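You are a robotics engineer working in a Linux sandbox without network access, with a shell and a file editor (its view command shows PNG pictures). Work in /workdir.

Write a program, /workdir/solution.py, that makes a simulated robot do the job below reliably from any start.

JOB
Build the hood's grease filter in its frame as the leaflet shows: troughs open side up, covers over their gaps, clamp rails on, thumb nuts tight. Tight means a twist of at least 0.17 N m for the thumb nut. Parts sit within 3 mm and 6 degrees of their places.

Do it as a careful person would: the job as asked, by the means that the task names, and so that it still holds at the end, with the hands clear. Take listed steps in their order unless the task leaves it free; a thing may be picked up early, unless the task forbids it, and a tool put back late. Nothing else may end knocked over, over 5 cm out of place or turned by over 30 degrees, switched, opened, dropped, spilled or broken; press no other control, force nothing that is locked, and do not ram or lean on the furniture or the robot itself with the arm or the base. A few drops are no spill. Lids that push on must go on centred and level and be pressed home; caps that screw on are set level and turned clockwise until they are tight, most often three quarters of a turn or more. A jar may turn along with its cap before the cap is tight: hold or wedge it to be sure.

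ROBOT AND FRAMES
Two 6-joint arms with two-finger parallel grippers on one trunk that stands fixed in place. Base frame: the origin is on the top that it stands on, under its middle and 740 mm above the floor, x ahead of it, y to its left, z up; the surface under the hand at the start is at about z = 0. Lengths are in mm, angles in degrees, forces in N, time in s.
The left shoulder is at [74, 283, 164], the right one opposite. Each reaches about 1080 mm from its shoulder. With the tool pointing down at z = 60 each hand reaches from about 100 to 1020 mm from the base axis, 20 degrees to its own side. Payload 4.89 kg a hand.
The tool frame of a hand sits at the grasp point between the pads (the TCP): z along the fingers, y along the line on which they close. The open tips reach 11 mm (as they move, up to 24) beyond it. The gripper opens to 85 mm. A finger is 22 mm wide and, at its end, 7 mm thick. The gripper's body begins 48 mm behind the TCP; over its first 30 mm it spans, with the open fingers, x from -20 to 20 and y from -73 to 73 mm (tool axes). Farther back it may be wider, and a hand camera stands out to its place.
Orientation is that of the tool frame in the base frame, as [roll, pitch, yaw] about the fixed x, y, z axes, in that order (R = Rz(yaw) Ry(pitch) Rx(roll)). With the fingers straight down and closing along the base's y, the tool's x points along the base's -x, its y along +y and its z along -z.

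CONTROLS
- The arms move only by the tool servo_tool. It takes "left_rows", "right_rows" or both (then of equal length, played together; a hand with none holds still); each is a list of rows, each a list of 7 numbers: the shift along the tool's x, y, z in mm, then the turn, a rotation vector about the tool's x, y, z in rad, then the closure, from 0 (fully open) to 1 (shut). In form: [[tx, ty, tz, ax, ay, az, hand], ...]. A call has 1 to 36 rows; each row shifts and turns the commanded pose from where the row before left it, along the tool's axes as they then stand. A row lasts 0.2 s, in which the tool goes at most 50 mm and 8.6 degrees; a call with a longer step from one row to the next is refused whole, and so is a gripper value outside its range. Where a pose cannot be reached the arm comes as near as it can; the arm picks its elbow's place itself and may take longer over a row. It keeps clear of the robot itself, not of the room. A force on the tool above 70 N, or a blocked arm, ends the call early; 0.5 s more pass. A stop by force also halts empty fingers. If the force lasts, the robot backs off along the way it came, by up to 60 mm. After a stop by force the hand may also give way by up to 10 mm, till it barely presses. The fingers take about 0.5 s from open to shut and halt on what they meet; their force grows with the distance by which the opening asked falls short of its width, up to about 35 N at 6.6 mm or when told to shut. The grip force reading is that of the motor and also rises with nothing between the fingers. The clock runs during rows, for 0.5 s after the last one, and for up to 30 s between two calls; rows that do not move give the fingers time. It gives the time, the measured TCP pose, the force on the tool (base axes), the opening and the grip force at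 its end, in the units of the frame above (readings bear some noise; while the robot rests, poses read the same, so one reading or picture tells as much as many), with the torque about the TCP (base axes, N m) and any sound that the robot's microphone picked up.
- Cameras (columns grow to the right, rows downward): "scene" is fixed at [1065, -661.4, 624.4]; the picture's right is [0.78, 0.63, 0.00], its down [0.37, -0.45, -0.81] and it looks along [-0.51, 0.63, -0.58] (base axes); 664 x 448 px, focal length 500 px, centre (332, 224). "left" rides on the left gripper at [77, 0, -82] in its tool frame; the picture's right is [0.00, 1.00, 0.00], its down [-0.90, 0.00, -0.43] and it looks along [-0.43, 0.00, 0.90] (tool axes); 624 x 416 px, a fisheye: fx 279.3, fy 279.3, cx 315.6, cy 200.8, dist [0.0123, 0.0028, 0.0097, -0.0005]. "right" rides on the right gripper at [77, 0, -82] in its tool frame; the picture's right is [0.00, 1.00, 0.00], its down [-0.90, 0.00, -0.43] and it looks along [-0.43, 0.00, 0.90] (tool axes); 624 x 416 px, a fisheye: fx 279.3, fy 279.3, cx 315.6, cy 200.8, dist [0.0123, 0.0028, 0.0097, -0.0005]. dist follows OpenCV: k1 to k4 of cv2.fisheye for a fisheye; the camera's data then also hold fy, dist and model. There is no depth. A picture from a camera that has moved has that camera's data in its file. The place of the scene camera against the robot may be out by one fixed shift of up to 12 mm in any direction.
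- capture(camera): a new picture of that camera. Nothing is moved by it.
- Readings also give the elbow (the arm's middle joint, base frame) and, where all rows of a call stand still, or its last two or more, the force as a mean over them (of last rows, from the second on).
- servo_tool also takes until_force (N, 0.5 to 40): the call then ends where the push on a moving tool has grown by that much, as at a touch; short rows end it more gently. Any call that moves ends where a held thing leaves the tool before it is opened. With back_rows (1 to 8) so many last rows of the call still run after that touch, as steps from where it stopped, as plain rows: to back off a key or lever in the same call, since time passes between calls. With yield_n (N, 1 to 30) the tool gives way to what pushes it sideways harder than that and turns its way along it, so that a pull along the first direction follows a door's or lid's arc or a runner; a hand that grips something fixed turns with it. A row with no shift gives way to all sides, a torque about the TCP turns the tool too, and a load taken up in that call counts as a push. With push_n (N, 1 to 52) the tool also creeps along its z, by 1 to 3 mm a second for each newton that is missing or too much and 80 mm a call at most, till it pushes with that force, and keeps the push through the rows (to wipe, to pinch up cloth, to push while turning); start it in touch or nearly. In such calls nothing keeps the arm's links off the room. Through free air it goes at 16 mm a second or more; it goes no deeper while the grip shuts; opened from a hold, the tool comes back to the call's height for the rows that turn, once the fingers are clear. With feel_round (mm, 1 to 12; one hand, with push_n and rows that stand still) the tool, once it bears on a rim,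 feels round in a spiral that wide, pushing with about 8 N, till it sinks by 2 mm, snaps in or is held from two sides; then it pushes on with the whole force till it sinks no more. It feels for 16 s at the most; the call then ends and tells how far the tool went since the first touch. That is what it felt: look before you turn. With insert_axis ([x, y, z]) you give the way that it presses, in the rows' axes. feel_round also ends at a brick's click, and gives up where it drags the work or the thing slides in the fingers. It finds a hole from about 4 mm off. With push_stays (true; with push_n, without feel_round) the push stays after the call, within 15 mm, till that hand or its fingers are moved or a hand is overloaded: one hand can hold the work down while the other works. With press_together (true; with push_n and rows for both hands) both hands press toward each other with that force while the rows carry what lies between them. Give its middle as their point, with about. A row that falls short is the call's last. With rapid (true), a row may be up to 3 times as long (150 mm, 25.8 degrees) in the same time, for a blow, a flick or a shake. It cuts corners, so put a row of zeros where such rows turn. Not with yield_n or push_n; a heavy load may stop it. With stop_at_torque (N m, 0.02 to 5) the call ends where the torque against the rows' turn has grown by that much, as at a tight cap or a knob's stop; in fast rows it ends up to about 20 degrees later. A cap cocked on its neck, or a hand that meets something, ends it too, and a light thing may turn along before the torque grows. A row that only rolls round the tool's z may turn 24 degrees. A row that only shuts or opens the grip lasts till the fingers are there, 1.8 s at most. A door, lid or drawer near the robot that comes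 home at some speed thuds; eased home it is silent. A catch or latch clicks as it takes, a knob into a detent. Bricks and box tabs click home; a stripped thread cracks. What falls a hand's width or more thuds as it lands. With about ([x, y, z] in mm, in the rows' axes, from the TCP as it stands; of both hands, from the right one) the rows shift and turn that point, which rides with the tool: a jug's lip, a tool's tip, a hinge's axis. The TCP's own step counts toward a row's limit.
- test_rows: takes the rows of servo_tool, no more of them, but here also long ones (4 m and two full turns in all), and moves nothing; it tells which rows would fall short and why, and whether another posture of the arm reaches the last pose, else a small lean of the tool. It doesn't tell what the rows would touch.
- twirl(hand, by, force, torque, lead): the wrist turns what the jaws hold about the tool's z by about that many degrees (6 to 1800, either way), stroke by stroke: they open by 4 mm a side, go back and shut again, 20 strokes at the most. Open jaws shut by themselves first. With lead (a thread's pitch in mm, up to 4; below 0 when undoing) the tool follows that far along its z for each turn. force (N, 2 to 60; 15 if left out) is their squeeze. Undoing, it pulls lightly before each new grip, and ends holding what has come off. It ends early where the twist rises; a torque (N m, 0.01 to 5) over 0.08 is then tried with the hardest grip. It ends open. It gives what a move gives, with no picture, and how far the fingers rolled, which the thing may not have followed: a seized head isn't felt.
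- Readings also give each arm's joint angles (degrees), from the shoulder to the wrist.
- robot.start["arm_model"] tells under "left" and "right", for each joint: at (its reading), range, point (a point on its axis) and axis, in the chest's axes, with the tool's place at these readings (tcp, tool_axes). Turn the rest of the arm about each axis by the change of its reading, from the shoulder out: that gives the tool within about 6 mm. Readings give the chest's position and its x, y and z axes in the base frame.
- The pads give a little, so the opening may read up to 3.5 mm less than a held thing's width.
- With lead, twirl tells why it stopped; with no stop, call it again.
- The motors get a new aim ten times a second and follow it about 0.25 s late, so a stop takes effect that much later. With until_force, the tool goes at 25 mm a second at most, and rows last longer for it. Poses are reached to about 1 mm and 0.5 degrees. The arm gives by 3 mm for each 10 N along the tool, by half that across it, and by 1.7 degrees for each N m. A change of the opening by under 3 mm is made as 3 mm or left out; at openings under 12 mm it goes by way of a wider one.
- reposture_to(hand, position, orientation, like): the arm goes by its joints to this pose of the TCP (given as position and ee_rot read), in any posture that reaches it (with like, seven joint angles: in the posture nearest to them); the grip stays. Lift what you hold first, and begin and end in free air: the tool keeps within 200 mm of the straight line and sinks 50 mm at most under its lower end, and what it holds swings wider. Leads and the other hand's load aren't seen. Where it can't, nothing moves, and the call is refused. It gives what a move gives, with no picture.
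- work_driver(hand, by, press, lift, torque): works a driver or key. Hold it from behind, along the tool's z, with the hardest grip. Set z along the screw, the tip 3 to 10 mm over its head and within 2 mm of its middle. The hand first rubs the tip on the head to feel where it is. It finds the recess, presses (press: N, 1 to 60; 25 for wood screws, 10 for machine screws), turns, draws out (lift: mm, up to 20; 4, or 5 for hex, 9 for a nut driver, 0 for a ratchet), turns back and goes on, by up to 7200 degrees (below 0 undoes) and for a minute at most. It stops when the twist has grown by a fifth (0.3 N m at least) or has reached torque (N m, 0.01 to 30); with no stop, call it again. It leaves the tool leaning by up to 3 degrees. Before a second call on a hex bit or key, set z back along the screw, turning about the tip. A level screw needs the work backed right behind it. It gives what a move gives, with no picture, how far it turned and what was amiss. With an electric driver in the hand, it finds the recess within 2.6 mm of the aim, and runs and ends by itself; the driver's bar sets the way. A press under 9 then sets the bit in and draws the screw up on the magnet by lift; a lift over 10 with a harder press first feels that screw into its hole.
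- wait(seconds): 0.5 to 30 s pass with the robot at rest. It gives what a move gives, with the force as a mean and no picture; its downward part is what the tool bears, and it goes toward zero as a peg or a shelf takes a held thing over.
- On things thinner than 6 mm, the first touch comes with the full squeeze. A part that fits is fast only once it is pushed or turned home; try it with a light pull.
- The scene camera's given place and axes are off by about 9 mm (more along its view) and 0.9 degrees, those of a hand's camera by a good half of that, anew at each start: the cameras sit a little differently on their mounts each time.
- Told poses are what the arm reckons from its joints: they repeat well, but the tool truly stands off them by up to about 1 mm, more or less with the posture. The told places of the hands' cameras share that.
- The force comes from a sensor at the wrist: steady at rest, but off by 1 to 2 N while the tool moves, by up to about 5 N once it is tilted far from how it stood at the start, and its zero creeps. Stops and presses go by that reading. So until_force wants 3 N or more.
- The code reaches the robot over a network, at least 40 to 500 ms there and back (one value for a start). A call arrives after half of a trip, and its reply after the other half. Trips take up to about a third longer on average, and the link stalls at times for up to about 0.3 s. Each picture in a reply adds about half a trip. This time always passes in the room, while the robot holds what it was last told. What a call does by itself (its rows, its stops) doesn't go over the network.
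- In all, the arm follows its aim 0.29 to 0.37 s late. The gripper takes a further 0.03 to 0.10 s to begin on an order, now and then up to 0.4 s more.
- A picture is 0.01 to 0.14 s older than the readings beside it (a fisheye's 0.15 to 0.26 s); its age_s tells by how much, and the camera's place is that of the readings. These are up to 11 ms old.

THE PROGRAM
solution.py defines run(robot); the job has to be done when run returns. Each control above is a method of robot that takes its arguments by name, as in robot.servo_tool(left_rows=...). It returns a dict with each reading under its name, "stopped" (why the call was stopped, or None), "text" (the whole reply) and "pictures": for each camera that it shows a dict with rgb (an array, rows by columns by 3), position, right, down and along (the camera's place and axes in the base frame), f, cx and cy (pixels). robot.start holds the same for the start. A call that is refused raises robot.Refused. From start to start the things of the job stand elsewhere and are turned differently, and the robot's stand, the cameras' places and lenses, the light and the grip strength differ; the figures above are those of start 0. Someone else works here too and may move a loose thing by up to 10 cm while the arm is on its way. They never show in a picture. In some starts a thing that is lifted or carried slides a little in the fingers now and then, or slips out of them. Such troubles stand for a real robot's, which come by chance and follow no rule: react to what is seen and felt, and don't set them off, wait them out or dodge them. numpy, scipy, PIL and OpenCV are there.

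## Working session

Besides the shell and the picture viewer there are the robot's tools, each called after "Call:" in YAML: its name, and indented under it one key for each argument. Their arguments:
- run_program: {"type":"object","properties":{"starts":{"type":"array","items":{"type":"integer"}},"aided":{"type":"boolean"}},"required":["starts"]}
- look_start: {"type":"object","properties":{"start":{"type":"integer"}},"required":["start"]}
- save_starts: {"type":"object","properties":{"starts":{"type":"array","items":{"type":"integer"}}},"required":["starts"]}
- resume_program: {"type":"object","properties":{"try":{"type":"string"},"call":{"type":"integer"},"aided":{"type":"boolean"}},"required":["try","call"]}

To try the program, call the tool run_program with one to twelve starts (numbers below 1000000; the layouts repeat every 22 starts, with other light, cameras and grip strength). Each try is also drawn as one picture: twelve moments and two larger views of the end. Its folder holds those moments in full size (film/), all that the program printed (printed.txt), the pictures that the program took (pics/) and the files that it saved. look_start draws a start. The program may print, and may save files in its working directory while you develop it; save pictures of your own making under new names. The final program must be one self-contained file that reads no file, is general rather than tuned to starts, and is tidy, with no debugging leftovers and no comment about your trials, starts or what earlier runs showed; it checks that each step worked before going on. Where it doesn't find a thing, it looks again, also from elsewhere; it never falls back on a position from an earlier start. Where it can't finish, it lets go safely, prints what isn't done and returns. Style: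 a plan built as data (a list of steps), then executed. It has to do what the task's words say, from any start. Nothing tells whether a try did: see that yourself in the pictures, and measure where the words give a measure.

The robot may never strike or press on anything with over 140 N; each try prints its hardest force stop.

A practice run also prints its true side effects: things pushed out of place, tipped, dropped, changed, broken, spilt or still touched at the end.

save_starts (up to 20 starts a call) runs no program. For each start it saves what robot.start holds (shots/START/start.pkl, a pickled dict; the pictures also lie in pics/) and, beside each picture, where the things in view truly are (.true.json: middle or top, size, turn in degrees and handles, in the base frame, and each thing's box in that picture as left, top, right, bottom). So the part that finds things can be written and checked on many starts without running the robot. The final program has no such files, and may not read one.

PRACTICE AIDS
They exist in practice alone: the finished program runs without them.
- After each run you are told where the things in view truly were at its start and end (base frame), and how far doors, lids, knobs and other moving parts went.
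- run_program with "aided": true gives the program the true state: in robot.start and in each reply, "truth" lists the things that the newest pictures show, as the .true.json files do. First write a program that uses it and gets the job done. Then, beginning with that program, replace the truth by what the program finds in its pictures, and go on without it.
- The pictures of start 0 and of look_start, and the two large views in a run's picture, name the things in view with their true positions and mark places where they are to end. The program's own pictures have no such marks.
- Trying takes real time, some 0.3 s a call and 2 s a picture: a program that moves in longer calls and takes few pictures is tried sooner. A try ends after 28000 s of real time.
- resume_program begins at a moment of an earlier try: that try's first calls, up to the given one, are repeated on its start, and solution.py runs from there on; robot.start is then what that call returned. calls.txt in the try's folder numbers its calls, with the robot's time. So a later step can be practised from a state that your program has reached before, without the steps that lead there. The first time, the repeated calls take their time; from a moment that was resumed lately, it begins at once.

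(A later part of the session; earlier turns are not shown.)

View /workdir/view/a.png

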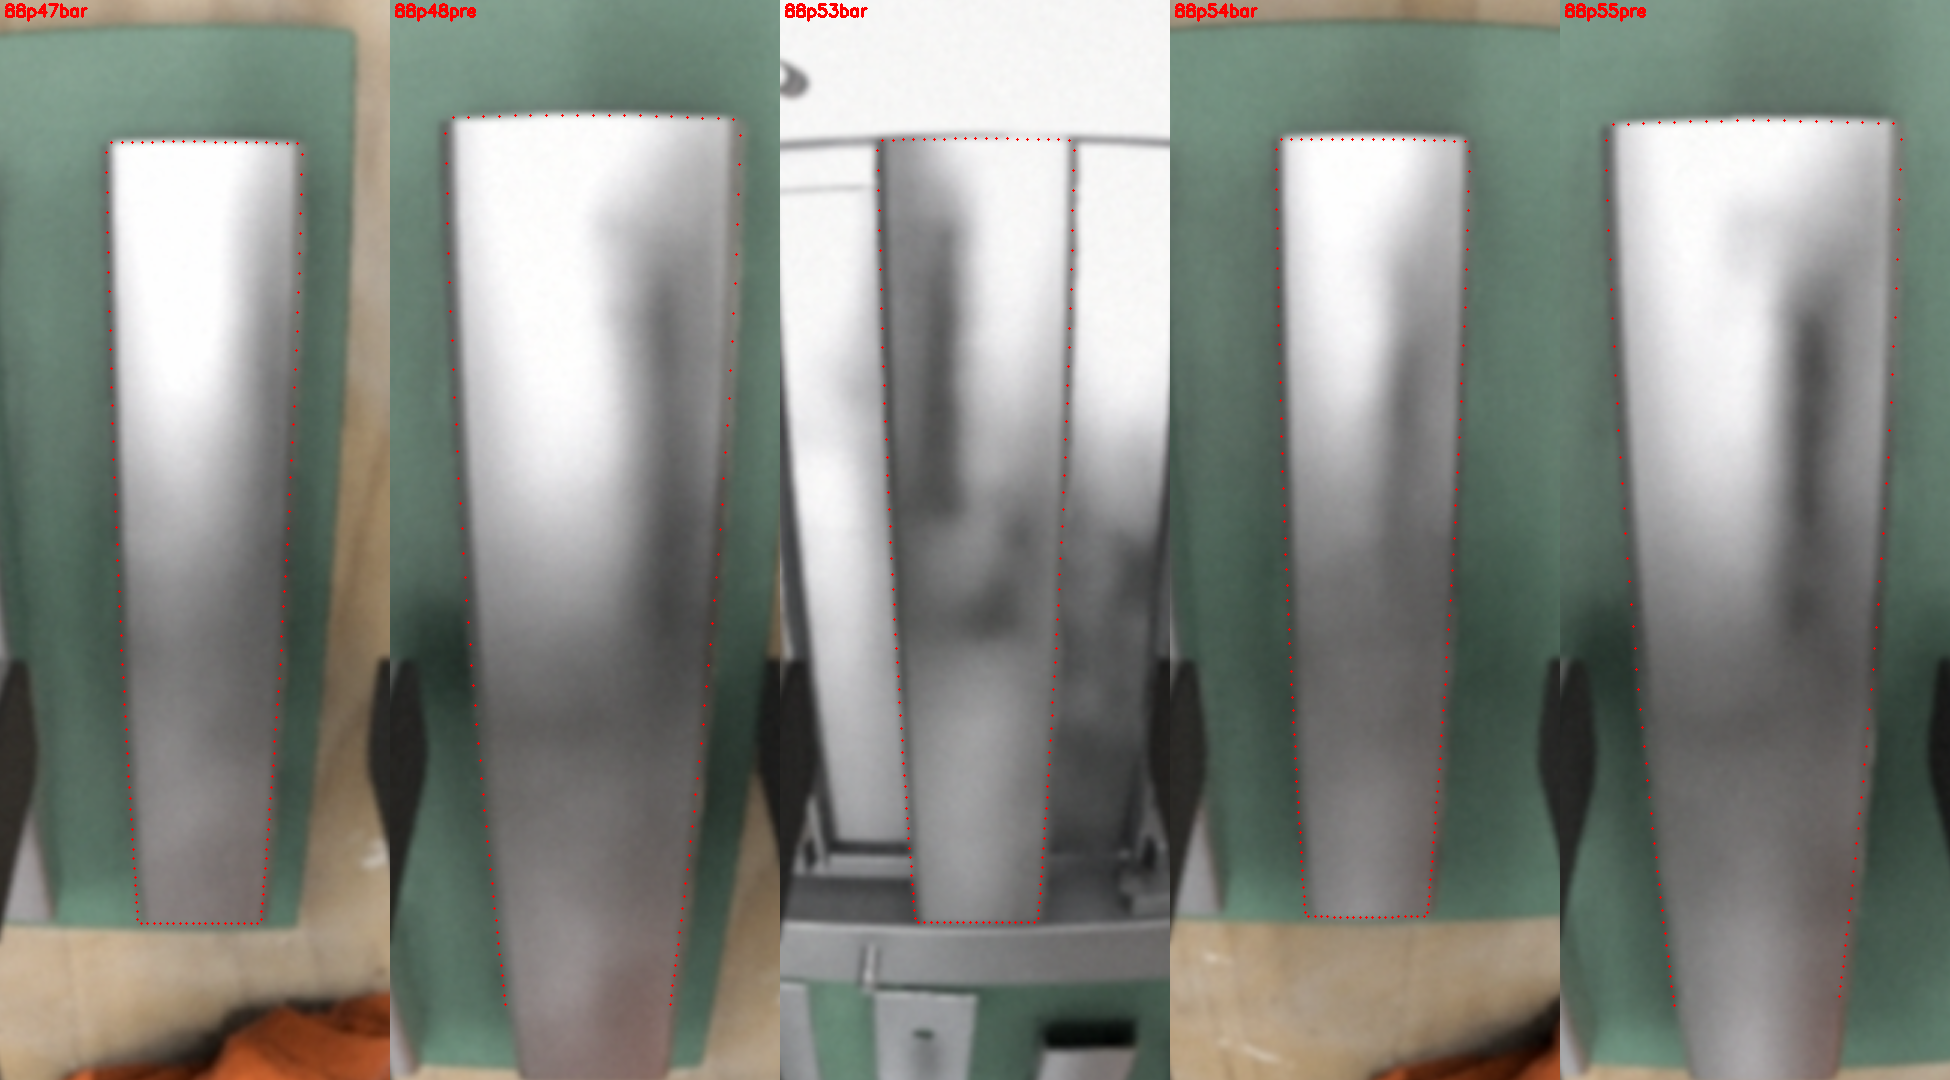

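```bash
cd /workdir && ls && wc -l src/* && cat src/a_geometry.py
```

```text
Dframe.pkl
M.pkl
__pycache__
ba.py
ba2.py
base.py
cam.py
dev.py
dump.py
ex1.py
ex2.py
ex3.py
ex4.py
ex5.py
ex6.py
exA.py
fit0.py
fitframe.py
fitparts.py
geo.py
kin.py
lay.py
lg.sh
mk.sh
mont.py
mounts.pkl
pics
poses.pkl
runs
shots
solution.py
src
start0
t.py
t1.py
t10.py
t11.py
t12.py
t13.py
t14.py
t15.py
t2.py
t3.py
t4.py
t5.py
t6.py
t7.py
t8.py
t9.py
view
x_curve.py
x_map.py
  263 src/a_geometry.py
  371 src/b_vision.py
  215 src/c_arm.py
  514 src/d_job.py
   71 src/dev_tail.txt
 1434 total
"""Builds the hood's grease filter: four troughs, three covers, two clamp rails, four thumb nuts.

Things are found by fitting edge models to the hand cameras' pictures.
Poses are 4 x 4 matrices in the base frame; lengths are in mm and angles in degrees.
"""
import copy
from dataclasses import dataclass
from functools import cached_property

import cv2
import numpy as np
from numpy.linalg import inv, norm
from scipy.optimize import least_squares
from scipy.spatial import ConvexHull
from scipy.spatial.transform import Rotation


# ---------------------------------------------------------------- poses

def shift(x=0.0, y=0.0, z=0.0):
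    pose = np.eye(4)
    pose[:3, 3] = x, y, z
    return pose


def turn(x=0.0, y=0.0, z=0.0):
    """The rotation with this rotation vector."""
    pose = np.eye(4)
    pose[:3, :3] = cv2.Rodrigues(np.radians([x, y, z], dtype=float))[0]
    return pose


def nudge(six):
    return shift(*six[:3]) @ turn(*six[3:6])


def apply(pose, points):
    return np.asarray(points, float) @ pose[:3, :3].T + pose[:3, 3]


def rotation_vector(pose):
    return Rotation.from_matrix(pose[:3, :3]).as_rotvec(degrees=True)


def heading(vector):
    return np.degrees(np.arctan2(vector[1], vector[0]))


def tilt(pose):
    return np.degrees(np.arccos(np.clip(pose[2, 2], -1, 1)))


def levelled(pose):
    return shift(*pose[:3, 3]) @ turn(z=heading(pose[:3, 0]))


def gap(a, b):
    return norm(a[:3, 3] - b[:3, 3])


def wrapped(angle):
    return (angle + 180) % 360 - 180


DOWN = turn(y=180)


def tool_at(position, yaw=0.0, swing=(0.0, 0.0, 0.0)):
    """A tool pose that points down but for its swing; at yaw 0 the camera is on the robot's side."""
    return shift(*position) @ turn(*swing) @ turn(z=yaw) @ DOWN


def yaw_and_swing(tool):
    axis = np.cross([0, 0, -1], tool[:3, 2])
    swing = axis * (180 - tilt(tool)) / (norm(axis) + 1e-9)
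    return heading((turn(*-swing) @ tool @ DOWN)[:3, 0]), swing


# ---------------------------------------------------------------- models of the things

def prism(profile, x0, x1):
    return np.array([[x, y, z] for x in (x0, x1) for y, z in profile], float)


def box(x0, x1, y0, y1, z0, z1):
    return prism([(y0, z0), (y1, z0), (y1, z1), (y0, z1)], x0, x1)


def ring(x, y, radius, z, count):
    """Points on a level circle, and its tangents there."""
    angle = np.arange(count) * 2 * np.pi / count
    out = np.c_[np.cos(angle), np.sin(angle), np.zeros(count)]
    return out * radius + [x, y, z], np.cross([0, 0, 1], out)


def halfway(corners):
    """The corners of a solid and the points halfway between any two of them."""
    return (corners[:, None] + corners[None]).reshape(-1, 3) / 2


def line(a, b, spacing):
    """Points along a straight edge, and its tangents there."""
    a, b = np.asarray(a, float), np.asarray(b, float)
    count = max(1, round(norm(b - a) / spacing))
    return a + np.outer((np.arange(count) + 0.5) / count, b - a), np.tile((b - a) / norm(b - a), (count, 1))


def rectangle(half_x, half_y, z, end_z=None):
    end_z = z if end_z is None else end_z
    return ([((-half_x, s * half_y), (half_x, s * half_y), z) for s in (1, -1)]
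            + [((s * half_x, -half_y), (s * half_x, half_y), end_z) for s in (1, -1)])


class Shape:
    """A union of prisms and upright rods (x, y, radius, bottom, top), with holes (x, y, radius, height).

    outline holds the sides by which it is searched from above, steel and black some points of these
    colours; faint picks the edges that hardly show, and blur is the doubt in per cent about how wide
    it looks.
    """

    def __init__(self, name, prisms=(), rods=(), holes=(), outline=(), steel=(), black=(), faint=None,
                 blur=0.01, spacing=4.0):
        self.name, self.rods, self.outline = name, rods, outline
        self.steel, self.black, self.blur = steel, black, blur
        solids = list(prisms) + [np.vstack([ring(x, y, r, z, 12)[0] for z in ends]) for x, y, r, *ends in rods]
        self.corners = np.vstack(solids)
        self.middle = (self.corners.min(0) + self.corners.max(0)) / 2
        self.solids = [np.unique(ConvexHull(solid).equations.round(5), axis=0) for solid in solids]
        edges = []
        for corners in prisms:
            n = len(corners) // 2
            for i in range(n):
                j = (i + 1) % n
                edges += [line(corners[i], corners[j], spacing / 2), line(corners[n + i], corners[n + j], spacing / 2),
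                          line(corners[i], corners[n + i], spacing)]
        edges = [self._creases(*edge) for edge in edges]
        edges += [ring(x, y, r, z, max(12, round(3 * r))) for x, y, r, *ends in rods for z in ends]
        edges += [ring(x, y, r, z, 16) for x, y, r, z in holes]
        self.points, self.tangents = (np.vstack(part) for part in zip(*edges))
        if faint:
            keep = ~faint(*self.points.T, self.tangents[:, 0] != 0)
            self.points, self.tangents = self.points[keep], self.tangents[keep]

    def _creases(self, points, tangents):
        """Drops the points of an edge that lie inside the union or on one of its flat faces."""
        a = np.cross(tangents[0], [0, 0, 1] if abs(tangents[0, 2]) < 0.9 else [1, 0, 0])
        a /= norm(a)
        b = np.cross(tangents[0], a)
        inside = sum(self.distance(points + 0.4 * (a * np.cos(t) + b * np.sin(t))) < 0
                     for t in np.radians(np.arange(22.5, 360, 45)))
        keep = (inside != 4) & (inside != 8)
        return points[keep], tangents[keep]

    def holding(self, shape, pose):
        """This shape with another lying in it, which hides some of its edges; a rail shows its own instead."""
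        loaded = copy.copy(self)
        loaded.solids = self.solids + [faces @ inv(pose) for faces in shape.solids]
        if shape is RAIL:
            loaded.points = np.vstack([self.points, apply(pose, shape.points)])
            loaded.tangents = np.vstack([self.tangents, shape.tangents @ pose[:3, :3].T])
        return loaded

    def distance(self, points):
        """About how far the points are outside (below 0: inside)."""
        return np.min([(points @ faces[:, :3].T + faces[:, 3]).max(1) for faces in self.solids], axis=0)

    def hides(self, points, eye):
        hidden = np.zeros(len(points), bool)
        for faces in self.solids:
            start = points @ faces[:, :3].T + faces[:, 3] + 0.15
            rate = (faces[:, :3] @ eye + faces[:, 3] + 0.15) - start
            with np.errstate(divide="ignore", invalid="ignore"):
                cross = -start / rate
            hidden |= np.where(rate < 0, cross, 0).max(1).clip(0) < np.where(rate >= 0, cross, 1).min(1).clip(None, 1)
        return hidden

    def edges(self, eye):
        """Points and tangents of the edges, with the flanks of the rods as the eye sees them."""
        edges = [(self.points, self.tangents)]
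        for x, y, radius, bottom, top in self.rods:
            away = np.hypot(eye[0] - x, eye[1] - y)
            if away > 2 * radius:
                for side in (1, -1):
                    angle = np.arctan2(eye[1] - y, eye[0] - x) + side * np.arccos(radius / away)
                    at = x + radius * np.cos(angle), y + radius * np.sin(angle)
                    edges.append(line((*at, bottom), (*at, top), 2.0))
        return (np.vstack(part) for part in zip(*edges))


def frame_prisms():
    def wedge(y, half, top_half, bottom, knee, top):
        return [(y - half, bottom), (y + half, bottom), (y + half, knee),
                (y + top_half, top), (y - top_half, top), (y - half, knee)]

    half = [box(109.3, 140.7, -133.6, 133.6, 0, 32), box(-109.3, 109.3, 129.4, 133.6, 0, 32),
            box(80.4, 99.5, -129.4, 129.4, 0, 3), box(99.5, 109.3, -129.4, 129.4, 0, 10)]
    half += [prism(wedge(y, 9, 5, 3, 12, 19.7), 86.2, 99.5) for y in (-120, -60, 0, 60, 120)]
    half += [prism(wedge(y, 16, 12.7, 10, 25, 29), 99.5, 109.3) for y in (-60, 0, 60)]
    return half + [corners * [-1, -1, 1] for corners in half]


def patch(half_x, ys, z):
    return np.array([[x, y, z] for x in np.linspace(-half_x, half_x, 15) for y in ys])


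BOARD = 8.0  # the height of the boards that the parts lie on
STUDS = [(x, y) for x in (121, -121) for y in (95, -95)]
FRAME = Shape("frame", frame_prisms(), rods=[(x, y, 3, 32, 48) for x, y in STUDS], spacing=6.0,
              outline=rectangle(140.7, 133, 32) + rectangle(109.3, 133, 32)[2:])
TROUGH = Shape("trough", [prism([(20.3 * s, 0), (20.3 * s, 18), (18.9 * s, 18), (17 * s, 0.8), (17 * s, 0)], -98.3, 98.3)
                          for s in (1, -1)] + [box(-98.3, 98.3, -17, 17, 0, 0.8)],
               outline=rectangle(98, 19.5, 18, 0.8), steel=patch(88, (-6, 0, 6), 0.8), blur=1.0,
               faint=lambda x, y, z, lengthwise: (z < 0.4) | (~lengthwise & (z > 1)))
COVER = Shape("cover", [box(-108, 108, -19, 19, 0, 17.5)],
              outline=rectangle(108, 19, 17.5), steel=patch(100, (-12, 0, 12), 17.5), blur=5.0,
              faint=lambda x, y, z, lengthwise: z < 17.4)
RAIL = Shape("clamp rail", [box(-125, 125, -20, 20, 0, 2.5), box(-40, 40, -5.2, 5.2, 24.5, 34.5)],
             rods=[(x, 0, 3.5, 2.5, 24.5) for x in (33, -33)], holes=[(x, 0, 4.5, 2.5) for x in (95, -95)],
             outline=rectangle(125, 20, 2.5) + rectangle(40, 5.5, 32)[:2],
             steel=patch(118, (-12, 12), 2.5)[np.r_[:8, -8:0]], black=patch(32, (0,), 32),
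             faint=lambda x, y, z, lengthwise: z < 1)
NUT = Shape("thumb nut", rods=[(0, 0, 7, 0, 6), (0, 0, 12.5, 6, 15)], holes=[(0, 0, 3.8, 0), (0, 0, 3.1, 15)])
WHEEL = 10.5  # the middle of a nut's wheel above the end of its boss
STUD = Shape("stud", rods=[(0, 0, 3, 38, 48)], faint=lambda x, y, z, lengthwise: z < 40)
LEAFLET = Shape("leaflet", [prism([(0, 0), (153, 265), (154, 264.5), (1, -0.5)], -210, 210)], spacing=12.0)


@dataclass(eq=False)
class Thing:
    shape: Shape
    pose: np.ndarray
    sure: float = 1.0

    @property
    def middle(self):
        return apply(self.pose, self.shape.middle)

    @property
    def corners(self):
        return apply(self.pose, self.shape.corners)

    def distance(self, points):
        return self.shape.distance(apply(inv(self.pose), points))


def overlap(a, b):
    """Whether the middle of either thing lies over the other, seen from above."""
    return any((abs(apply(inv(levelled(one.pose)), other.middle))[:2] < one.shape.corners.max(0)[:2] - 2).all()
               for one, other in ((a, b), (b, a)))


def fingertip(width):
    """How far the fingers reach beyond the TCP at this opening."""
    return np.interp(width, [13, 26, 43, 60, 85], [24, 23.7, 22, 18.9, 10.9])


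def hand_boxes(width):
    """Boxes round the fingers and the gripper's body, in the tool frame."""
    tip, inner = fingertip(width), width / 2
    finger = [box(-11, 11, inner, inner + 7.5, tip - 42, tip), box(-8, 8, inner + 1, inner + 14, tip - 45, tip - 18),
              box(-14, 14, inner + 2, inner + 24, -70, tip - 44), box(-14, 14, inner + 10, 73, -70, tip - 62)]
    return finger + [corners * [1, -1, 1] for corners in finger] + [box(-20, 20, -73, 73, -80, -62)]
```

```bash
cd /workdir && cat src/b_vision.py
```

```text
# ---------------------------------------------------------------- vision

def edge_directions(image, clear):
    """The edges of an image: the direction of each as a doubled angle from the columns, with a length up to 1."""
    dx, dy = (cv2.Sobel(image, -1, *order, scale=1 / 8) for order in ((0, 1), (1, 0)))
    xx, yy, xy = (cv2.blur(np.einsum("ijk,ijk->ij", a, b), (3, 3)) for a, b in ((dx, dx), (dy, dy), (dx, dy)))
    weight = clear / (xx + yy + 40)
    return ((yy - xx) * weight).astype(np.float32), (-2 * xy * weight).astype(np.float32)


class View:
    """A picture of a hand's fisheye camera. mount corrects the camera's told place."""

    def __init__(self, picture, mount, tool, width):
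        self.image = cv2.GaussianBlur(np.asarray(picture["rgb"], np.float32), (0, 0), 0.6)
        self.focal = np.array([picture["f"], picture.get("fy", picture["f"])])
        self.centre = np.array([picture["cx"], picture["cy"]])
        self.lens = np.r_[np.asarray(picture["dist"])[::-1], 1.0]
        axes = np.array([picture["right"], picture["down"], picture["along"]], float).T
        self.told = shift(*picture["position"])
        self.told[:3, :3] = Rotation.from_matrix(axes).as_matrix()
        self.pose = self.told @ mount
        self.clear = np.zeros(self.image.shape[:2], np.uint8)
        cv2.circle(self.clear, self.centre.astype(int).tolist(), 305, 1, -1)
        for corners in hand_boxes(width):
            self.blank(apply(tool, corners))

    @cached_property
    def directions(self):
        return edge_directions(self.image, self.clear)

    def blank(self, corners):
        """Leaves out the pixels that a convex solid covers."""
        hull = cv2.convexHull(self.project(halfway(corners)).clip(-2000, 2000).astype(np.int32))
        cv2.fillConvexPoly(self.clear, hull, 0)
        cv2.polylines(self.clear, [hull], True, 0, 5)
        vars(self).pop("directions", None)

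    def pixels(self, local):
        """Where points given in the camera's own frame show."""
        off = np.hypot(local[..., 0], local[..., 1]) + 1e-9
        angle = np.arctan2(off, local[..., 2])
        return local[..., :2] * (angle * np.polyval(self.lens, angle ** 2) / off)[..., None] * self.focal + self.centre

    def project(self, points):
        return self.pixels(apply(inv(self.pose), points))

    def sample(self, pixels):
        """The colours at these pixels, and whether each is in plain view."""
        grid = pixels.astype(np.float32).reshape(len(pixels), -1, 2)
        colours = cv2.remap(self.image, grid, None, cv2.INTER_LINEAR, borderMode=cv2.BORDER_REPLICATE)
        clear = cv2.remap(self.clear, grid, None, cv2.INTER_NEAREST)
        return colours.reshape(*pixels.shape[:-1], 3), clear.reshape(pixels.shape[:-1]) > 0

    def from_above(self, centre, z, half, scale):
        """The level square round centre at height z as a map: rows along x, columns along y."""
        steps = np.arange(-half, half, scale, dtype=np.float32)
        x, y = np.meshgrid(steps + centre[0], steps + centre[1], indexing="ij")
        return self.sample(self.project(np.dstack([x, y, np.full_like(x, z)])))

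    def visible(self, shape, local, others):
        """The edge points and tangents in view of a shape at the pose local in the camera's frame."""
        eye = inv(local)[:3, 3]
        points, tangents = shape.edges(eye)
        keep = self.sample(self.pixels(apply(local, points)))[1]
        points, tangents = points[keep], tangents[keep]
        keep = ~shape.hides(points, eye)
        for other in others:
            inside = inv(other.pose) @ self.pose
            keep &= ~other.shape.hides(apply(inside @ local, points), inside[:3, 3])
        return points[keep], tangents[keep]

    def match(self, points, tangents, local, reach):
        """Looks across each edge point for a change of colour: its pixel, the normal, the offset, if found."""
        pixels = self.pixels(apply(local, points))
        along = self.pixels(apply(local, points + 0.5 * tangents)) - pixels
        along /= norm(along, axis=1, keepdims=True) + 1e-9
        normal = along[:, ::-1] * [-1, 1]
        steps = np.arange(-reach - 1, reach + 1.01, 0.5)
        grid = (pixels[:, None, None] + normal[:, None, None] * steps[:, None, None]
                + along[:, None, None] * np.array([-1.2, 0, 1.2])[:, None])
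        colours, clear = self.sample(grid)
        profile = colours.mean(2)
        slope = norm(profile[:, 2:] - profile[:, :-2], axis=2) * clear[:, 1:-1, 1]
        before, here, after = slope[:, :-2], slope[:, 1:-1], slope[:, 2:]
        steps = steps[2:-2]
        peaks = np.where((here >= before) & (here >= after) & (here > 7), np.sqrt(here), 0)
        rows, best = np.arange(len(points)), (peaks * np.exp(-(steps / reach) ** 2)).argmax(1)
        before, here, after = before[rows, best], here[rows, best], after[rows, best]
        offset = steps[best] + (0.25 * (before - after) / (before - 2 * here + after - 1e-6)).clip(-0.3, 0.3)
        return pixels + normal * offset[:, None], normal, offset, peaks[rows, best] > 0


@dataclass
class Fit:
    """How well a model agrees with the pictures: the share of its lengthwise and its other edges that show."""
    change: np.ndarray
    lengthwise: float = 0.0
    crosswise: float = 0.0
    share: float = 0.0
    pose: np.ndarray = None

    def holds(self, least=0.45):
        return self.share > least and min(self.lengthwise, self.crosswise) > 0.6 * least


def register(shape, views, locals_of, spread, reaches, others=()):
    """Finds the parameters for which the shape's edges fall on those in the views.

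    locals_of gives the shape's pose in each camera's frame for some parameters; spread is how far
    each parameter is expected to be from zero, and reaches how far to look in each round, in pixels.
    """
    spread = np.asarray(spread, float)
    change = np.zeros(len(spread))
    for index, reach in enumerate(reaches):
        if index in (0, 2):
            edges = [view.visible(shape, local, others) for view, local in zip(views, locals_of(change))]
        used = [i for i, (points, _) in enumerate(edges) if len(points) > 8]
        if not used:
            return Fit(change)
        now = locals_of(change)
        matches = {i: views[i].match(*edges[i], now[i], reach) for i in used}
        found = np.concatenate([matches[i][3] for i in used])

        def misses(parameters):
            then = locals_of(parameters)
            return np.concatenate([((views[i].pixels(apply(then[i], edges[i][0])) - matches[i][0]) * matches[i][1]).sum(1)
                                   for i in used])

        miss = misses(change)
        slopes = np.array([misses(change + step) - miss for step in np.eye(len(change)) * 0.01]).T / 0.01
        # The points of one edge err together, so each view counts as only so many measurements.
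        weight = found * min(1.0, 80 * len(used) / len(found))
        step = np.zeros(len(change))
        for scale in (reach, reach / 2, reach / 3, reach / 4):
            weighted = slopes.T * weight / (1 + ((miss + slopes @ step) / scale) ** 2)
            step = np.linalg.solve(weighted @ slopes + np.diag(spread ** -2), -weighted @ miss - change / spread ** 2)
        change = change + step
    hit = found & (abs(miss + slopes @ step) < 0.8)
    lengthwise = abs(np.concatenate([edges[i][1][:, 0] for i in used])) > 0.9
    return Fit(change, hit[lengthwise].sum() / max(lengthwise.sum(), 4),
               hit[~lengthwise].sum() / max((~lengthwise).sum(), 8), hit.mean())


def refine(shape, pose, views, spread, reaches=(6, 4, 3, 2, 1.5), others=()):
    """Fits a shape near a pose; spread is given along and about the shape's own axes."""
    pivot = shift(*shape.middle)
    before = [inv(view.pose) @ pose @ pivot for view in views]

    def locals_of(change):
        moved = nudge(change) @ np.diag([1, 1 + change[6] / 100, 1, 1]) @ shift(*-shape.middle)
        return [local @ moved for local in before]

    fit = register(shape, views, locals_of, [*spread, shape.blur], reaches, others)
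    fit.pose = pose @ pivot @ nudge(fit.change) @ inv(pivot)
    return fit


def likeliest(shape, poses, views, count=1, others=()):
    """Those of some similar poses at which most of the shape's edges show."""
    poses, score = np.array(poses), 0.0
    for view in views:
        local = inv(view.pose) @ poses
        points, tangents = view.visible(shape, local[len(poses) // 2], others)
        every = max(1, len(points) // 150)
        points, tangents = points[::every], tangents[::every]
        if len(points):
            pixels, ahead = (view.pixels(p @ local[:, :3, :3].transpose(0, 2, 1) + local[:, None, :3, 3])
                             for p in (points, points + tangents))
            doubled = 2 * np.arctan2(ahead[..., 0] - pixels[..., 0], ahead[..., 1] - pixels[..., 1])
            cos, sin = (cv2.remap(part, pixels.astype(np.float32), None, cv2.INTER_LINEAR) for part in view.directions)
            score = score + (cos * np.cos(doubled) + sin * np.sin(doubled)).sum(1)
    return poses[np.argsort(-score + np.zeros(len(poses)))[:count]]


def around(pose, xs=(0,), ys=(0,), zs=(0,), yaws=(0,)):
    """The pose shifted and turned along and about its own axes."""
    return [pose @ shift(x, y, z) @ turned for turned in (turn(z=yaw) for yaw in yaws) for z in zs for x in xs for y in ys]


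def span(half, step):
    return np.arange(-half, half + step / 2, step)


def sweep(view, shape, centre, half, z, count, scale=2.0):
    """The level poses within half of centre at which the shape's outline best fits the view."""
    margin = int(max(np.hypot(*end) for *ends, _ in shape.outline for end in ends) / scale) + 2
    size = int(2 * half / scale)
    maps = {level: edge_directions(*view.from_above(centre, z + level, (size / 2 + margin) * scale, scale))
            for level in {side[2] for side in shape.outline}}
    sides = [(line((*a, 0), (*b, 0), np.clip(np.hypot(*np.subtract(b, a)) / 12, 8, None)), level)
             for a, b, level in shape.outline]
    best, best_yaw = np.zeros((size, size), np.float32), np.zeros((size, size), np.float32)
    for yaw in np.arange(0, 180, 2.0):
        turned, scores = turn(z=yaw), []
        for (points, tangents), level in sides:
            doubled = np.radians(2 * (yaw + heading(tangents[0])))
            response = cv2.addWeighted(maps[level][0], np.cos(doubled), maps[level][1], np.sin(doubled), 0)
            cells = (apply(turned, points)[:, :2] / scale).round().astype(int) + margin
            scores.append(sum(response[i:i + size, j:j + size] for i, j in cells) / len(cells))
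        score = (sum(scores) / len(scores) + np.minimum.reduce(scores)) / 2
        best_yaw[score > best] = yaw
        np.maximum(best, score, out=best)
    poses = []
    for _ in range(count):
        i, j = np.unravel_index(best.argmax(), best.shape)
        if best[i, j] < 0.25:
            break
        poses.append(shift(centre[0] + (i - size / 2) * scale, centre[1] + (j - size / 2) * scale, z)
                     @ turn(z=best_yaw[i, j]))
        cv2.circle(best, (int(j), int(i)), round(12 / scale), 0, -1)
    return poses


def best_fit(fits):
    return max(fits, key=lambda fit: fit.lengthwise + fit.crosswise, default=Fit(np.zeros(0)))


def on_bench(pose):
    return shift(z=-pose[2, 3]) @ levelled(pose)


def find_frame(shape, view, centre, half, others=()):
    def fit(poses):
        return best_fit(refine(shape, pose, [view], [10, 10, 8, 1, 1, 3], others=others) for pose in poses)

    best = fit(sweep(view, shape, centre, half, 0, 5))
    if best.pose is None:
        return None
    # The seats repeat every 60 mm, so a fit may be one seat off.
    best = fit(around(best.pose, ys=(-60, 0, 60)))
    return on_bench(best.pose) if best.holds(0.5) else None


def calibrate(views, shape, frame):
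    """Fits the camera's mount and the frame's place on the table to views from several sides."""
    def poses(change):
        return nudge(change[:6]), frame @ shift(*change[6:8]) @ turn(z=change[8])

    def locals_of(change):
        mount, pose = poses(change)
        return [inv(view.told @ mount) @ pose for view in views]

    corners, seen = shape.corners[:32], []
    for view in views:
        near = likeliest(shape, around(frame, span(24, 3), span(24, 3), span(12, 6)), [view], 4)
        best = best_fit(refine(shape, pose, [view], [8, 8, 8, 1, 1, 1.5]) for pose in near)
        if not best.holds(0.5):
            return None
        seen.append(apply(inv(view.pose) @ best.pose, corners))
    spread = np.array([6, 6, 6, 0.7, 0.7, 0.7, 20, 20, 3])
    start = least_squares(lambda change: np.r_[np.ravel([apply(local, corners) for local in locals_of(change)])
                                               - np.ravel(seen), change / spread], np.zeros(9)).x
    fit = register(shape, views, lambda change: locals_of(start + change), spread / 2, (3, 2, 1.5, 1.5))
    return poses(start + fit.change) if fit.holds(0.55) else None


def find_leaflet(views):
    """The leaflet leans back behind the frame, with its face away from the robot."""
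    pose = shift(280, 40) @ turn(z=90)
    for xs, ys, yaws in ((span(160, 8), span(60, 4), span(14, 2)), (span(8, 2), span(4, 1), span(2, 0.5))):
        pose = likeliest(LEAFLET, around(pose, xs, ys, yaws=yaws), views)[0]
    fit = refine(LEAFLET, pose, views, [5, 5, 1, 1, 1, 2], (4, 3, 2))
    return fit.pose if fit.holds(0.3) else None


def colours_agree(shape, pose, view):
    """Whether a bar at this pose would be steel and black where the picture is."""
    colours, clear = view.sample(view.project(apply(pose, shape.steel)))
    red, green, blue = np.log(colours[clear] + 8).T
    steel = (red - green > -0.13) & (red - blue < 0.27)
    if not clear.any() or steel.mean() < 0.8:
        return False
    handle = view.sample(view.project(apply(pose, RAIL.black)))[0].max(1)
    return (np.median(handle) < min(95, 0.6 * np.median(colours.max(1)))) == bool(len(shape.black))


def rolled(shape, pose, rolls):
    return [pose @ shift(*shape.middle) @ turn(x=roll) @ shift(*-shape.middle) for roll in rolls]


def find_bars(shape, view, centre, half, z):
    """The troughs, covers or rails that may lie at about the height z."""
    things = []
    for pose in sweep(view, shape, centre, half, z, 16):
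        if colours_agree(shape, pose, view):
            fit = refine(shape, pose, [view], [10, 5, 3, 1, 1, 3])
            if not fit.holds(0.65):
                fit = best_fit([fit] + [refine(shape, start, [view], [10, 5, 4, 3, 2, 3])
                                        for start in rolled(shape, pose, (-11, 11))])
            if fit.holds(0.4):
                things.append(Thing(shape, fit.pose, (fit.lengthwise + fit.crosswise) / 2))
    return things


def fit_bar(shape, pose, views, others=()):
    """Fits a trough, cover or rail from close by; it is taken as level unless a tilt fits clearly better."""
    def fit(starts, spread):
        return best_fit(refine(shape, near, views, spread, others=others) for start in starts for near in likeliest(
            shape, around(start, span(12, 2), span(6, 1.5), span(4, 4), span(2, 1)), views, 2, others))

    level = fit([levelled(pose)], [5, 5, 4, 0.02, 0.02, 3])
    tilted = fit([pose] + rolled(shape, levelled(pose), (-11, 11)), [5, 5, 4, 3, 3, 3])
    return tilted if tilt(tilted.pose) > 2.5 and tilted.share > level.share + 0.08 else level


def green(colours):
    return colours[..., 1] > 1.12 * colours[..., 0] + 4


def free_board(view, centre, half=260, scale=4.0):
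    """The middle of the widest bare stretch of green board, if there is room to turn a nut over."""
    image, clear = view.from_above(centre, BOARD, half, scale)
    room = cv2.distanceTransform(np.pad(green(image) & clear, 1).astype(np.uint8), cv2.DIST_L2, 5)[1:-1, 1:-1] * scale
    spot = np.array(np.unravel_index(room.argmax(), room.shape)) * scale - half + centre[:2]
    return np.r_[spot, BOARD] if room.max() > 50 else None


def find_nuts(view, centre, half, z=12.0, scale=1.5):
    """What may be nuts at about the height z: spots of their size that are yellower than their surroundings."""
    image, clear = view.from_above(centre, z, half, scale)
    red, green, blue = np.log(image + 12).transpose(2, 0, 1)
    yellow = (green - blue + 0.5 * np.clip(green - 5.3, 0, None)) * (red - green < 0.5) * clear
    inner = cv2.GaussianBlur(yellow, (0, 0), 4 / scale)
    plain = cv2.morphologyEx(inner, cv2.MORPH_OPEN, cv2.getStructuringElement(cv2.MORPH_ELLIPSE, (27, 27)))
    score = cv2.GaussianBlur(inner - np.maximum(plain, np.percentile(inner[clear], 60) if clear.any() else 0),
                             (0, 0), 4 / scale)
    peaks = np.argwhere((score == cv2.dilate(score, np.ones((15, 15)))) & (score > 0.16))
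    return [Thing(NUT, shift(*np.asarray(centre[:2]) + peak * scale - half, z - NUT.middle[2]),
                  min(1.0, 3 * score[tuple(peak)])) for peak in peaks]


def meeting(views, points):
    """Where the sight lines from the views through the points come closest, and how far off they stay."""
    eyes = [view.pose[:3, 3] for view in views]
    across = [np.eye(3) - np.outer(point - eye, point - eye) / norm(point - eye) ** 2 for point, eye in zip(points, eyes)]
    place = np.linalg.solve(sum(across), sum(a @ eye for a, eye in zip(across, eyes)))
    return place, max(norm(a @ (place - eye)) for a, eye in zip(across, eyes))


def nut_at(wheel, lean=0.0, towards=0.0):
    """The pose of a nut from the middle of its wheel and the way its axis leans."""
    return shift(*wheel) @ turn(z=towards) @ turn(y=lean) @ shift(z=-WHEEL)


def hole_shows(pose, view):
    """How much darker than the face round it the nut's hole is, on the face turned to the camera."""
    eye = apply(inv(pose), view.pose[:3, 3])
    z, radius = (15, 8) if eye[2] > WHEEL else (0, 5.5)
    if abs(eye[2] - z) < 0.3 * norm(eye):
        return 0.3
    hole, face = (np.median(view.sample(view.project(apply(pose, ring(0, 0, r, z, 8)[0])))[0].sum(1)) for r in (1.2, radius))
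    return min(0.5, 1 - hole / face)


def fit_nut(views, wheel, others=()):
    """The pose of a nut that lies any way up near the given place."""
    def merit(fit):
        sunk = max(0, -apply(fit.pose, NUT.corners)[:, 2].min() - 1.5)
        return fit.share + 0.6 * np.mean([hole_shows(fit.pose, view) for view in views]) - 0.08 * sunk

    ways = [(0, 0), (180, 0)] + [(lean, towards) for lean, step in ((20, 90), (52, 30), (90, 20), (125, 60))
                                 for towards in range(0, 360, step)]
    offsets = np.array(around(np.eye(4), span(3, 1.5), span(3, 1.5), span(6, 2)))
    fits = [refine(NUT, likeliest(NUT, offsets @ nut_at(wheel, *way), views, 1, others)[0], views,
                   [2, 2, 2, 8, 8, 0.01], (3, 2), others) for way in ways]
    best = max((refine(NUT, fit.pose, views, [2, 2, 2, 8, 8, 0.01], (3, 2, 1.5), others)
                for fit in sorted(fits, key=merit)[-6:]), key=merit)
    return best if best.share > 0.4 and merit(best) > 0.6 else None
```

```bash
cd /workdir && cat src/c_arm.py
```

```text
# ---------------------------------------------------------------- the arms

class Trouble(Exception):
    """Something did not go as planned; the step is begun afresh."""


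@dataclass
class Load:
    """What a hand holds: its pose in the tool frame, and the tool's pose when it was taken."""
    shape: Shape
    pose: np.ndarray
    taken_at: np.ndarray
    width: float


class Arm:
    def __init__(self, robot, side, readings):
        self.robot, self.side, self.readings = robot, side, readings
        self.sign = 1 if side == "left" else -1
        self.closure = 0.0
        self.mount = None
        self.load = None
        self.leaflet = None
        model, chest = robot.start["arm_model"][side], np.array(robot.start["chest position"], float)
        self.moving = [low < high for low, high in model["range"]]
        self.limits, self.zero, pivots, axes = (np.array(model[key], float)[self.moving]
                                                for key in ("range", "at", "point", "axis"))
        self.pivots, self.axes = pivots + chest, axes / norm(axes, axis=1, keepdims=True)
        self.tool = shift(*(model["tcp"] + chest))
        self.tool[:3, :3] = Rotation.from_matrix(np.array(model["tool_axes"]).T).as_matrix()

    # readings

    def reading(self, name):
        return np.array(self.readings[f"{self.side}_{name}"], float)

    @property
    def pose(self):
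        roll, pitch, yaw = self.reading("ee_rot")
        return shift(*self.reading("position")) @ turn(z=yaw) @ turn(y=pitch) @ turn(x=roll)

    @property
    def angles(self):
        return self.reading("joint angles")[self.moving]

    @property
    def rolled(self):
        """How far the wrist stands clockwise of the middle of its range."""
        return -self.sign * self.angles[-1]

    @property
    def width(self):
        return float(self.reading("width"))

    @property
    def held(self):
        return [Thing(self.load.shape, self.pose @ self.load.pose)] if self.load else []

    def look(self):
        picture = self.robot.capture(camera=self.side)["pictures"][self.side]
        return View(picture, np.eye(4) if self.mount is None else self.mount, self.pose, self.width)

    # where the links would be

    def links(self, angles):
        """The joints' pivots and axes, and the tool's pose, at these angles."""
        pose, pivots, axes = np.eye(4), [], []
        for pivot, axis, angle in zip(self.pivots, self.axes, angles - self.zero):
            pivots.append(apply(pose, pivot))
            axes.append(pose[:3, :3] @ axis)
            pose = pose @ shift(*pivot) @ turn(*axis * angle) @ shift(*-pivot)
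        return np.array(pivots), np.array(axes), pose @ self.tool

    def angles_for(self, tool, angles=None):
        """The joint angles for a tool pose in the present posture, or None if it is out of reach."""
        angles = (self.angles if angles is None else angles).copy()
        for _ in range(40):
            pivots, axes, now = self.links(angles)
            error = np.r_[tool[:3, 3] - now[:3, 3], 300 * np.radians(rotation_vector(tool @ inv(now)))]
            if norm(error) < 1:
                angles[-1] = wrapped(angles[-1])
                return angles if (angles > self.limits[:, 0] + 3).all() and (angles < self.limits[:, 1] - 3).all() else None
            rates = np.vstack([np.cross(axes, now[:3, 3] - pivots).T, 300 * axes.T])
            step = np.degrees(rates.T @ np.linalg.solve(rates @ rates.T + 100 * np.eye(6), error))
            angles += step * min(1, 25 / abs(step[:-1]).max(initial=1), 60 / (abs(step[-1]) + 1))
        return None

    def rolled_back(self, tool, angle):
        """This pose, rolled so that the wrist stands that far anticlockwise of the middle of its range."""
        for roll in (0, 90):
            angles = self.angles_for(tool @ turn(z=roll))
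            if angles is not None:
                return tool @ turn(z=roll + self.sign * angles[-1] - angle)
        raise Trouble(f"the {self.side} arm cannot reach {tool[:3, 3].round()}")

    def balls(self, angles):
        """Balls that fill the arm from the shoulder to the gripper's body and camera: middles and radii."""
        (base, shoulder, elbow, wrist1, wrist2, wrist3), _, tool = self.links(angles)
        inward = (shoulder - base) / norm(shoulder - base)
        rods = [(shoulder - 100 * inward, shoulder + 20 * inward, 60), (shoulder, elbow + 131 * inward, 50),
                (elbow, wrist1, 38), (wrist1, wrist2, 44), (wrist2, wrist3, 44), (wrist3, apply(tool, [0, 0, -110]), 42),
                (*apply(tool, [[0, -50, -60], [0, 50, -60]]), 23), (*apply(tool, [[77, 0, -82], [40, 0, -130]]), 22)]
        return (np.vstack([np.linspace(a, b, 20) for a, b, _ in rods]), np.repeat([rod[2] for rod in rods], 20))

    def leaflet_room(self, angles):
        if self.leaflet is None:
            return np.inf
        middles, radii = self.balls(angles)
        local = apply(inv(self.leaflet @ turn(x=60)), middles)
        return (norm(local - local.clip([-210, 0, 0], [210, 306, 0]), axis=1) - radii).min()

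    def ease(self, tool):
        """How well the arm can stand at this pose: mainly its room to the leaflet and the bench, in mm."""
        angles = self.angles_for(tool)
        if angles is None:
            return -1000.0
        middles, radii = self.balls(angles)
        bench = (middles[:, 2] - radii).min() - BOARD
        return (min(self.leaflet_room(angles), 25) + 3 * min(bench - 20, 0) - max(abs(angles[-1]) - 160, 0)
                - 0.02 * abs(angles[-1] - self.angles[-1]))

    # moving

    def servo(self, rows, **options):
        """Plays the rows; returns why they were stopped, or None."""
        for first in range(0, len(rows), 36):
            batch = [[float(value) for value in row] for row in rows[first:first + 36]]
            self.readings.update(self.robot.servo_tool(**{f"{self.side}_rows": batch}, **options))
            if self.load and self.width < self.load.width - 4:
                name, self.load = self.load.shape.name, None
                raise Trouble(f"the {name} has left the {self.side} hand")
            if self.readings["stopped"]:
                return self.readings["stopped"]
        return None

    def still(self):
        return [0, 0, 0, 0, 0, 0, self.closure]

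    def rows_through(self, goals, stride):
        """Straight ways from pose to pose that keep the wrist in its range, slow where the leaflet is near."""
        rows, start, angles = [], self.pose, self.angles
        for goal in goals:
            reached = self.angles_for(goal, angles)
            if reached is None:
                raise Trouble(f"the {self.side} arm cannot reach {goal[:3, 3].round()}")
            (yaw, swing), (goal_yaw, goal_swing) = yaw_and_swing(start), yaw_and_swing(goal)
            rough = self.sign * ((reached - angles)[-1] - (reached - angles)[0])
            spin = rough + wrapped(goal_yaw - yaw - rough)

            def between(share):
                return tool_at(start[:3, 3] + share * (goal - start)[:3, 3], yaw + share * spin,
                               swing + share * (goal_swing - swing))

            count = int(max(gap(start, goal) / stride, (abs(spin) + norm(goal_swing - swing)) / 8.3)) + 1
            last = start
            for index in range(count):
                found = self.angles_for(between((index + 1) / count), angles)
                angles = angles if found is None else found
                parts = int(gap(start, goal) / count / 16) + 1 if self.leaflet_room(angles) < 5 else 1
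                for part in range(parts):
                    pose = between((index + (part + 1) / parts) / count)
                    step, last = inv(last) @ pose, pose
                    rows.append([*step[:3, 3], *np.radians(rotation_vector(step)), self.closure])
            start, angles = goal, reached
        return rows

    def move(self, *goals, opening=None, stride=45.0):
        """Goes through free air by way of these poses, and comes to rest at the last."""
        if opening is not None:
            self.closure = 1 - opening / 85.2
        stopped = self.servo(self.rows_through(goals, stride) + [self.still()])
        if not stopped and gap(self.pose, goals[-1]) > 5:
            stopped = self.servo(self.rows_through(goals[-1:], stride) + [self.still()])
        if stopped or gap(self.pose, goals[-1]) > 5:
            raise Trouble(f"the {self.side} arm fell short of {goals[-1][:3, 3].round()}: {stopped}")

    def travel(self, goal, height=115.0, opening=None):
        """Goes up to the height, across, and down to the goal."""
        def raised(pose):
            return shift(z=max(0, height - pose[2, 3])) @ pose

        if opening is not None and self.pose[2, 3] < height - 10:
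            self.move(raised(self.pose))
        up = [raised(self.pose)] if self.pose[2, 3] < height - 3 else []
        down = [raised(goal)] if goal[2, 3] < height - 3 else []
        self.move(*up, *down, goal, opening=opening)

    def align(self, goal, within=0.5):
        for _ in range(3):
            if gap(self.pose, goal) < within and norm(rotation_vector(inv(self.pose) @ goal)) < 0.3:
                return
            self.move(goal, stride=20)

    def feel_towards(self, goal, force=5.0):
        """Goes slowly to the goal or to a touch on the way; returns how far short it is."""
        self.servo(self.rows_through([goal], 3.5), until_force=force)
        return gap(self.pose, goal)

    def set_opening(self, opening):
        self.closure = 1 - opening / 85.2
        self.servo([self.still()])

    def let_go(self, opening):
        self.load = None
        self.set_opening(opening)

    def roll(self, angle, rate, lead=0.0, **options):
        """Rolls the tool about its own z; returns the angle that it turned, and whether it was stopped."""
        count = int(abs(angle) / rate) + 1
        before = self.rolled
        stopped = self.servo([[0, 0, lead * angle / 360 / count, 0, 0, np.radians(angle / count), self.closure]] * count,
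                             **options)
        return self.rolled - before, bool(stopped)
```

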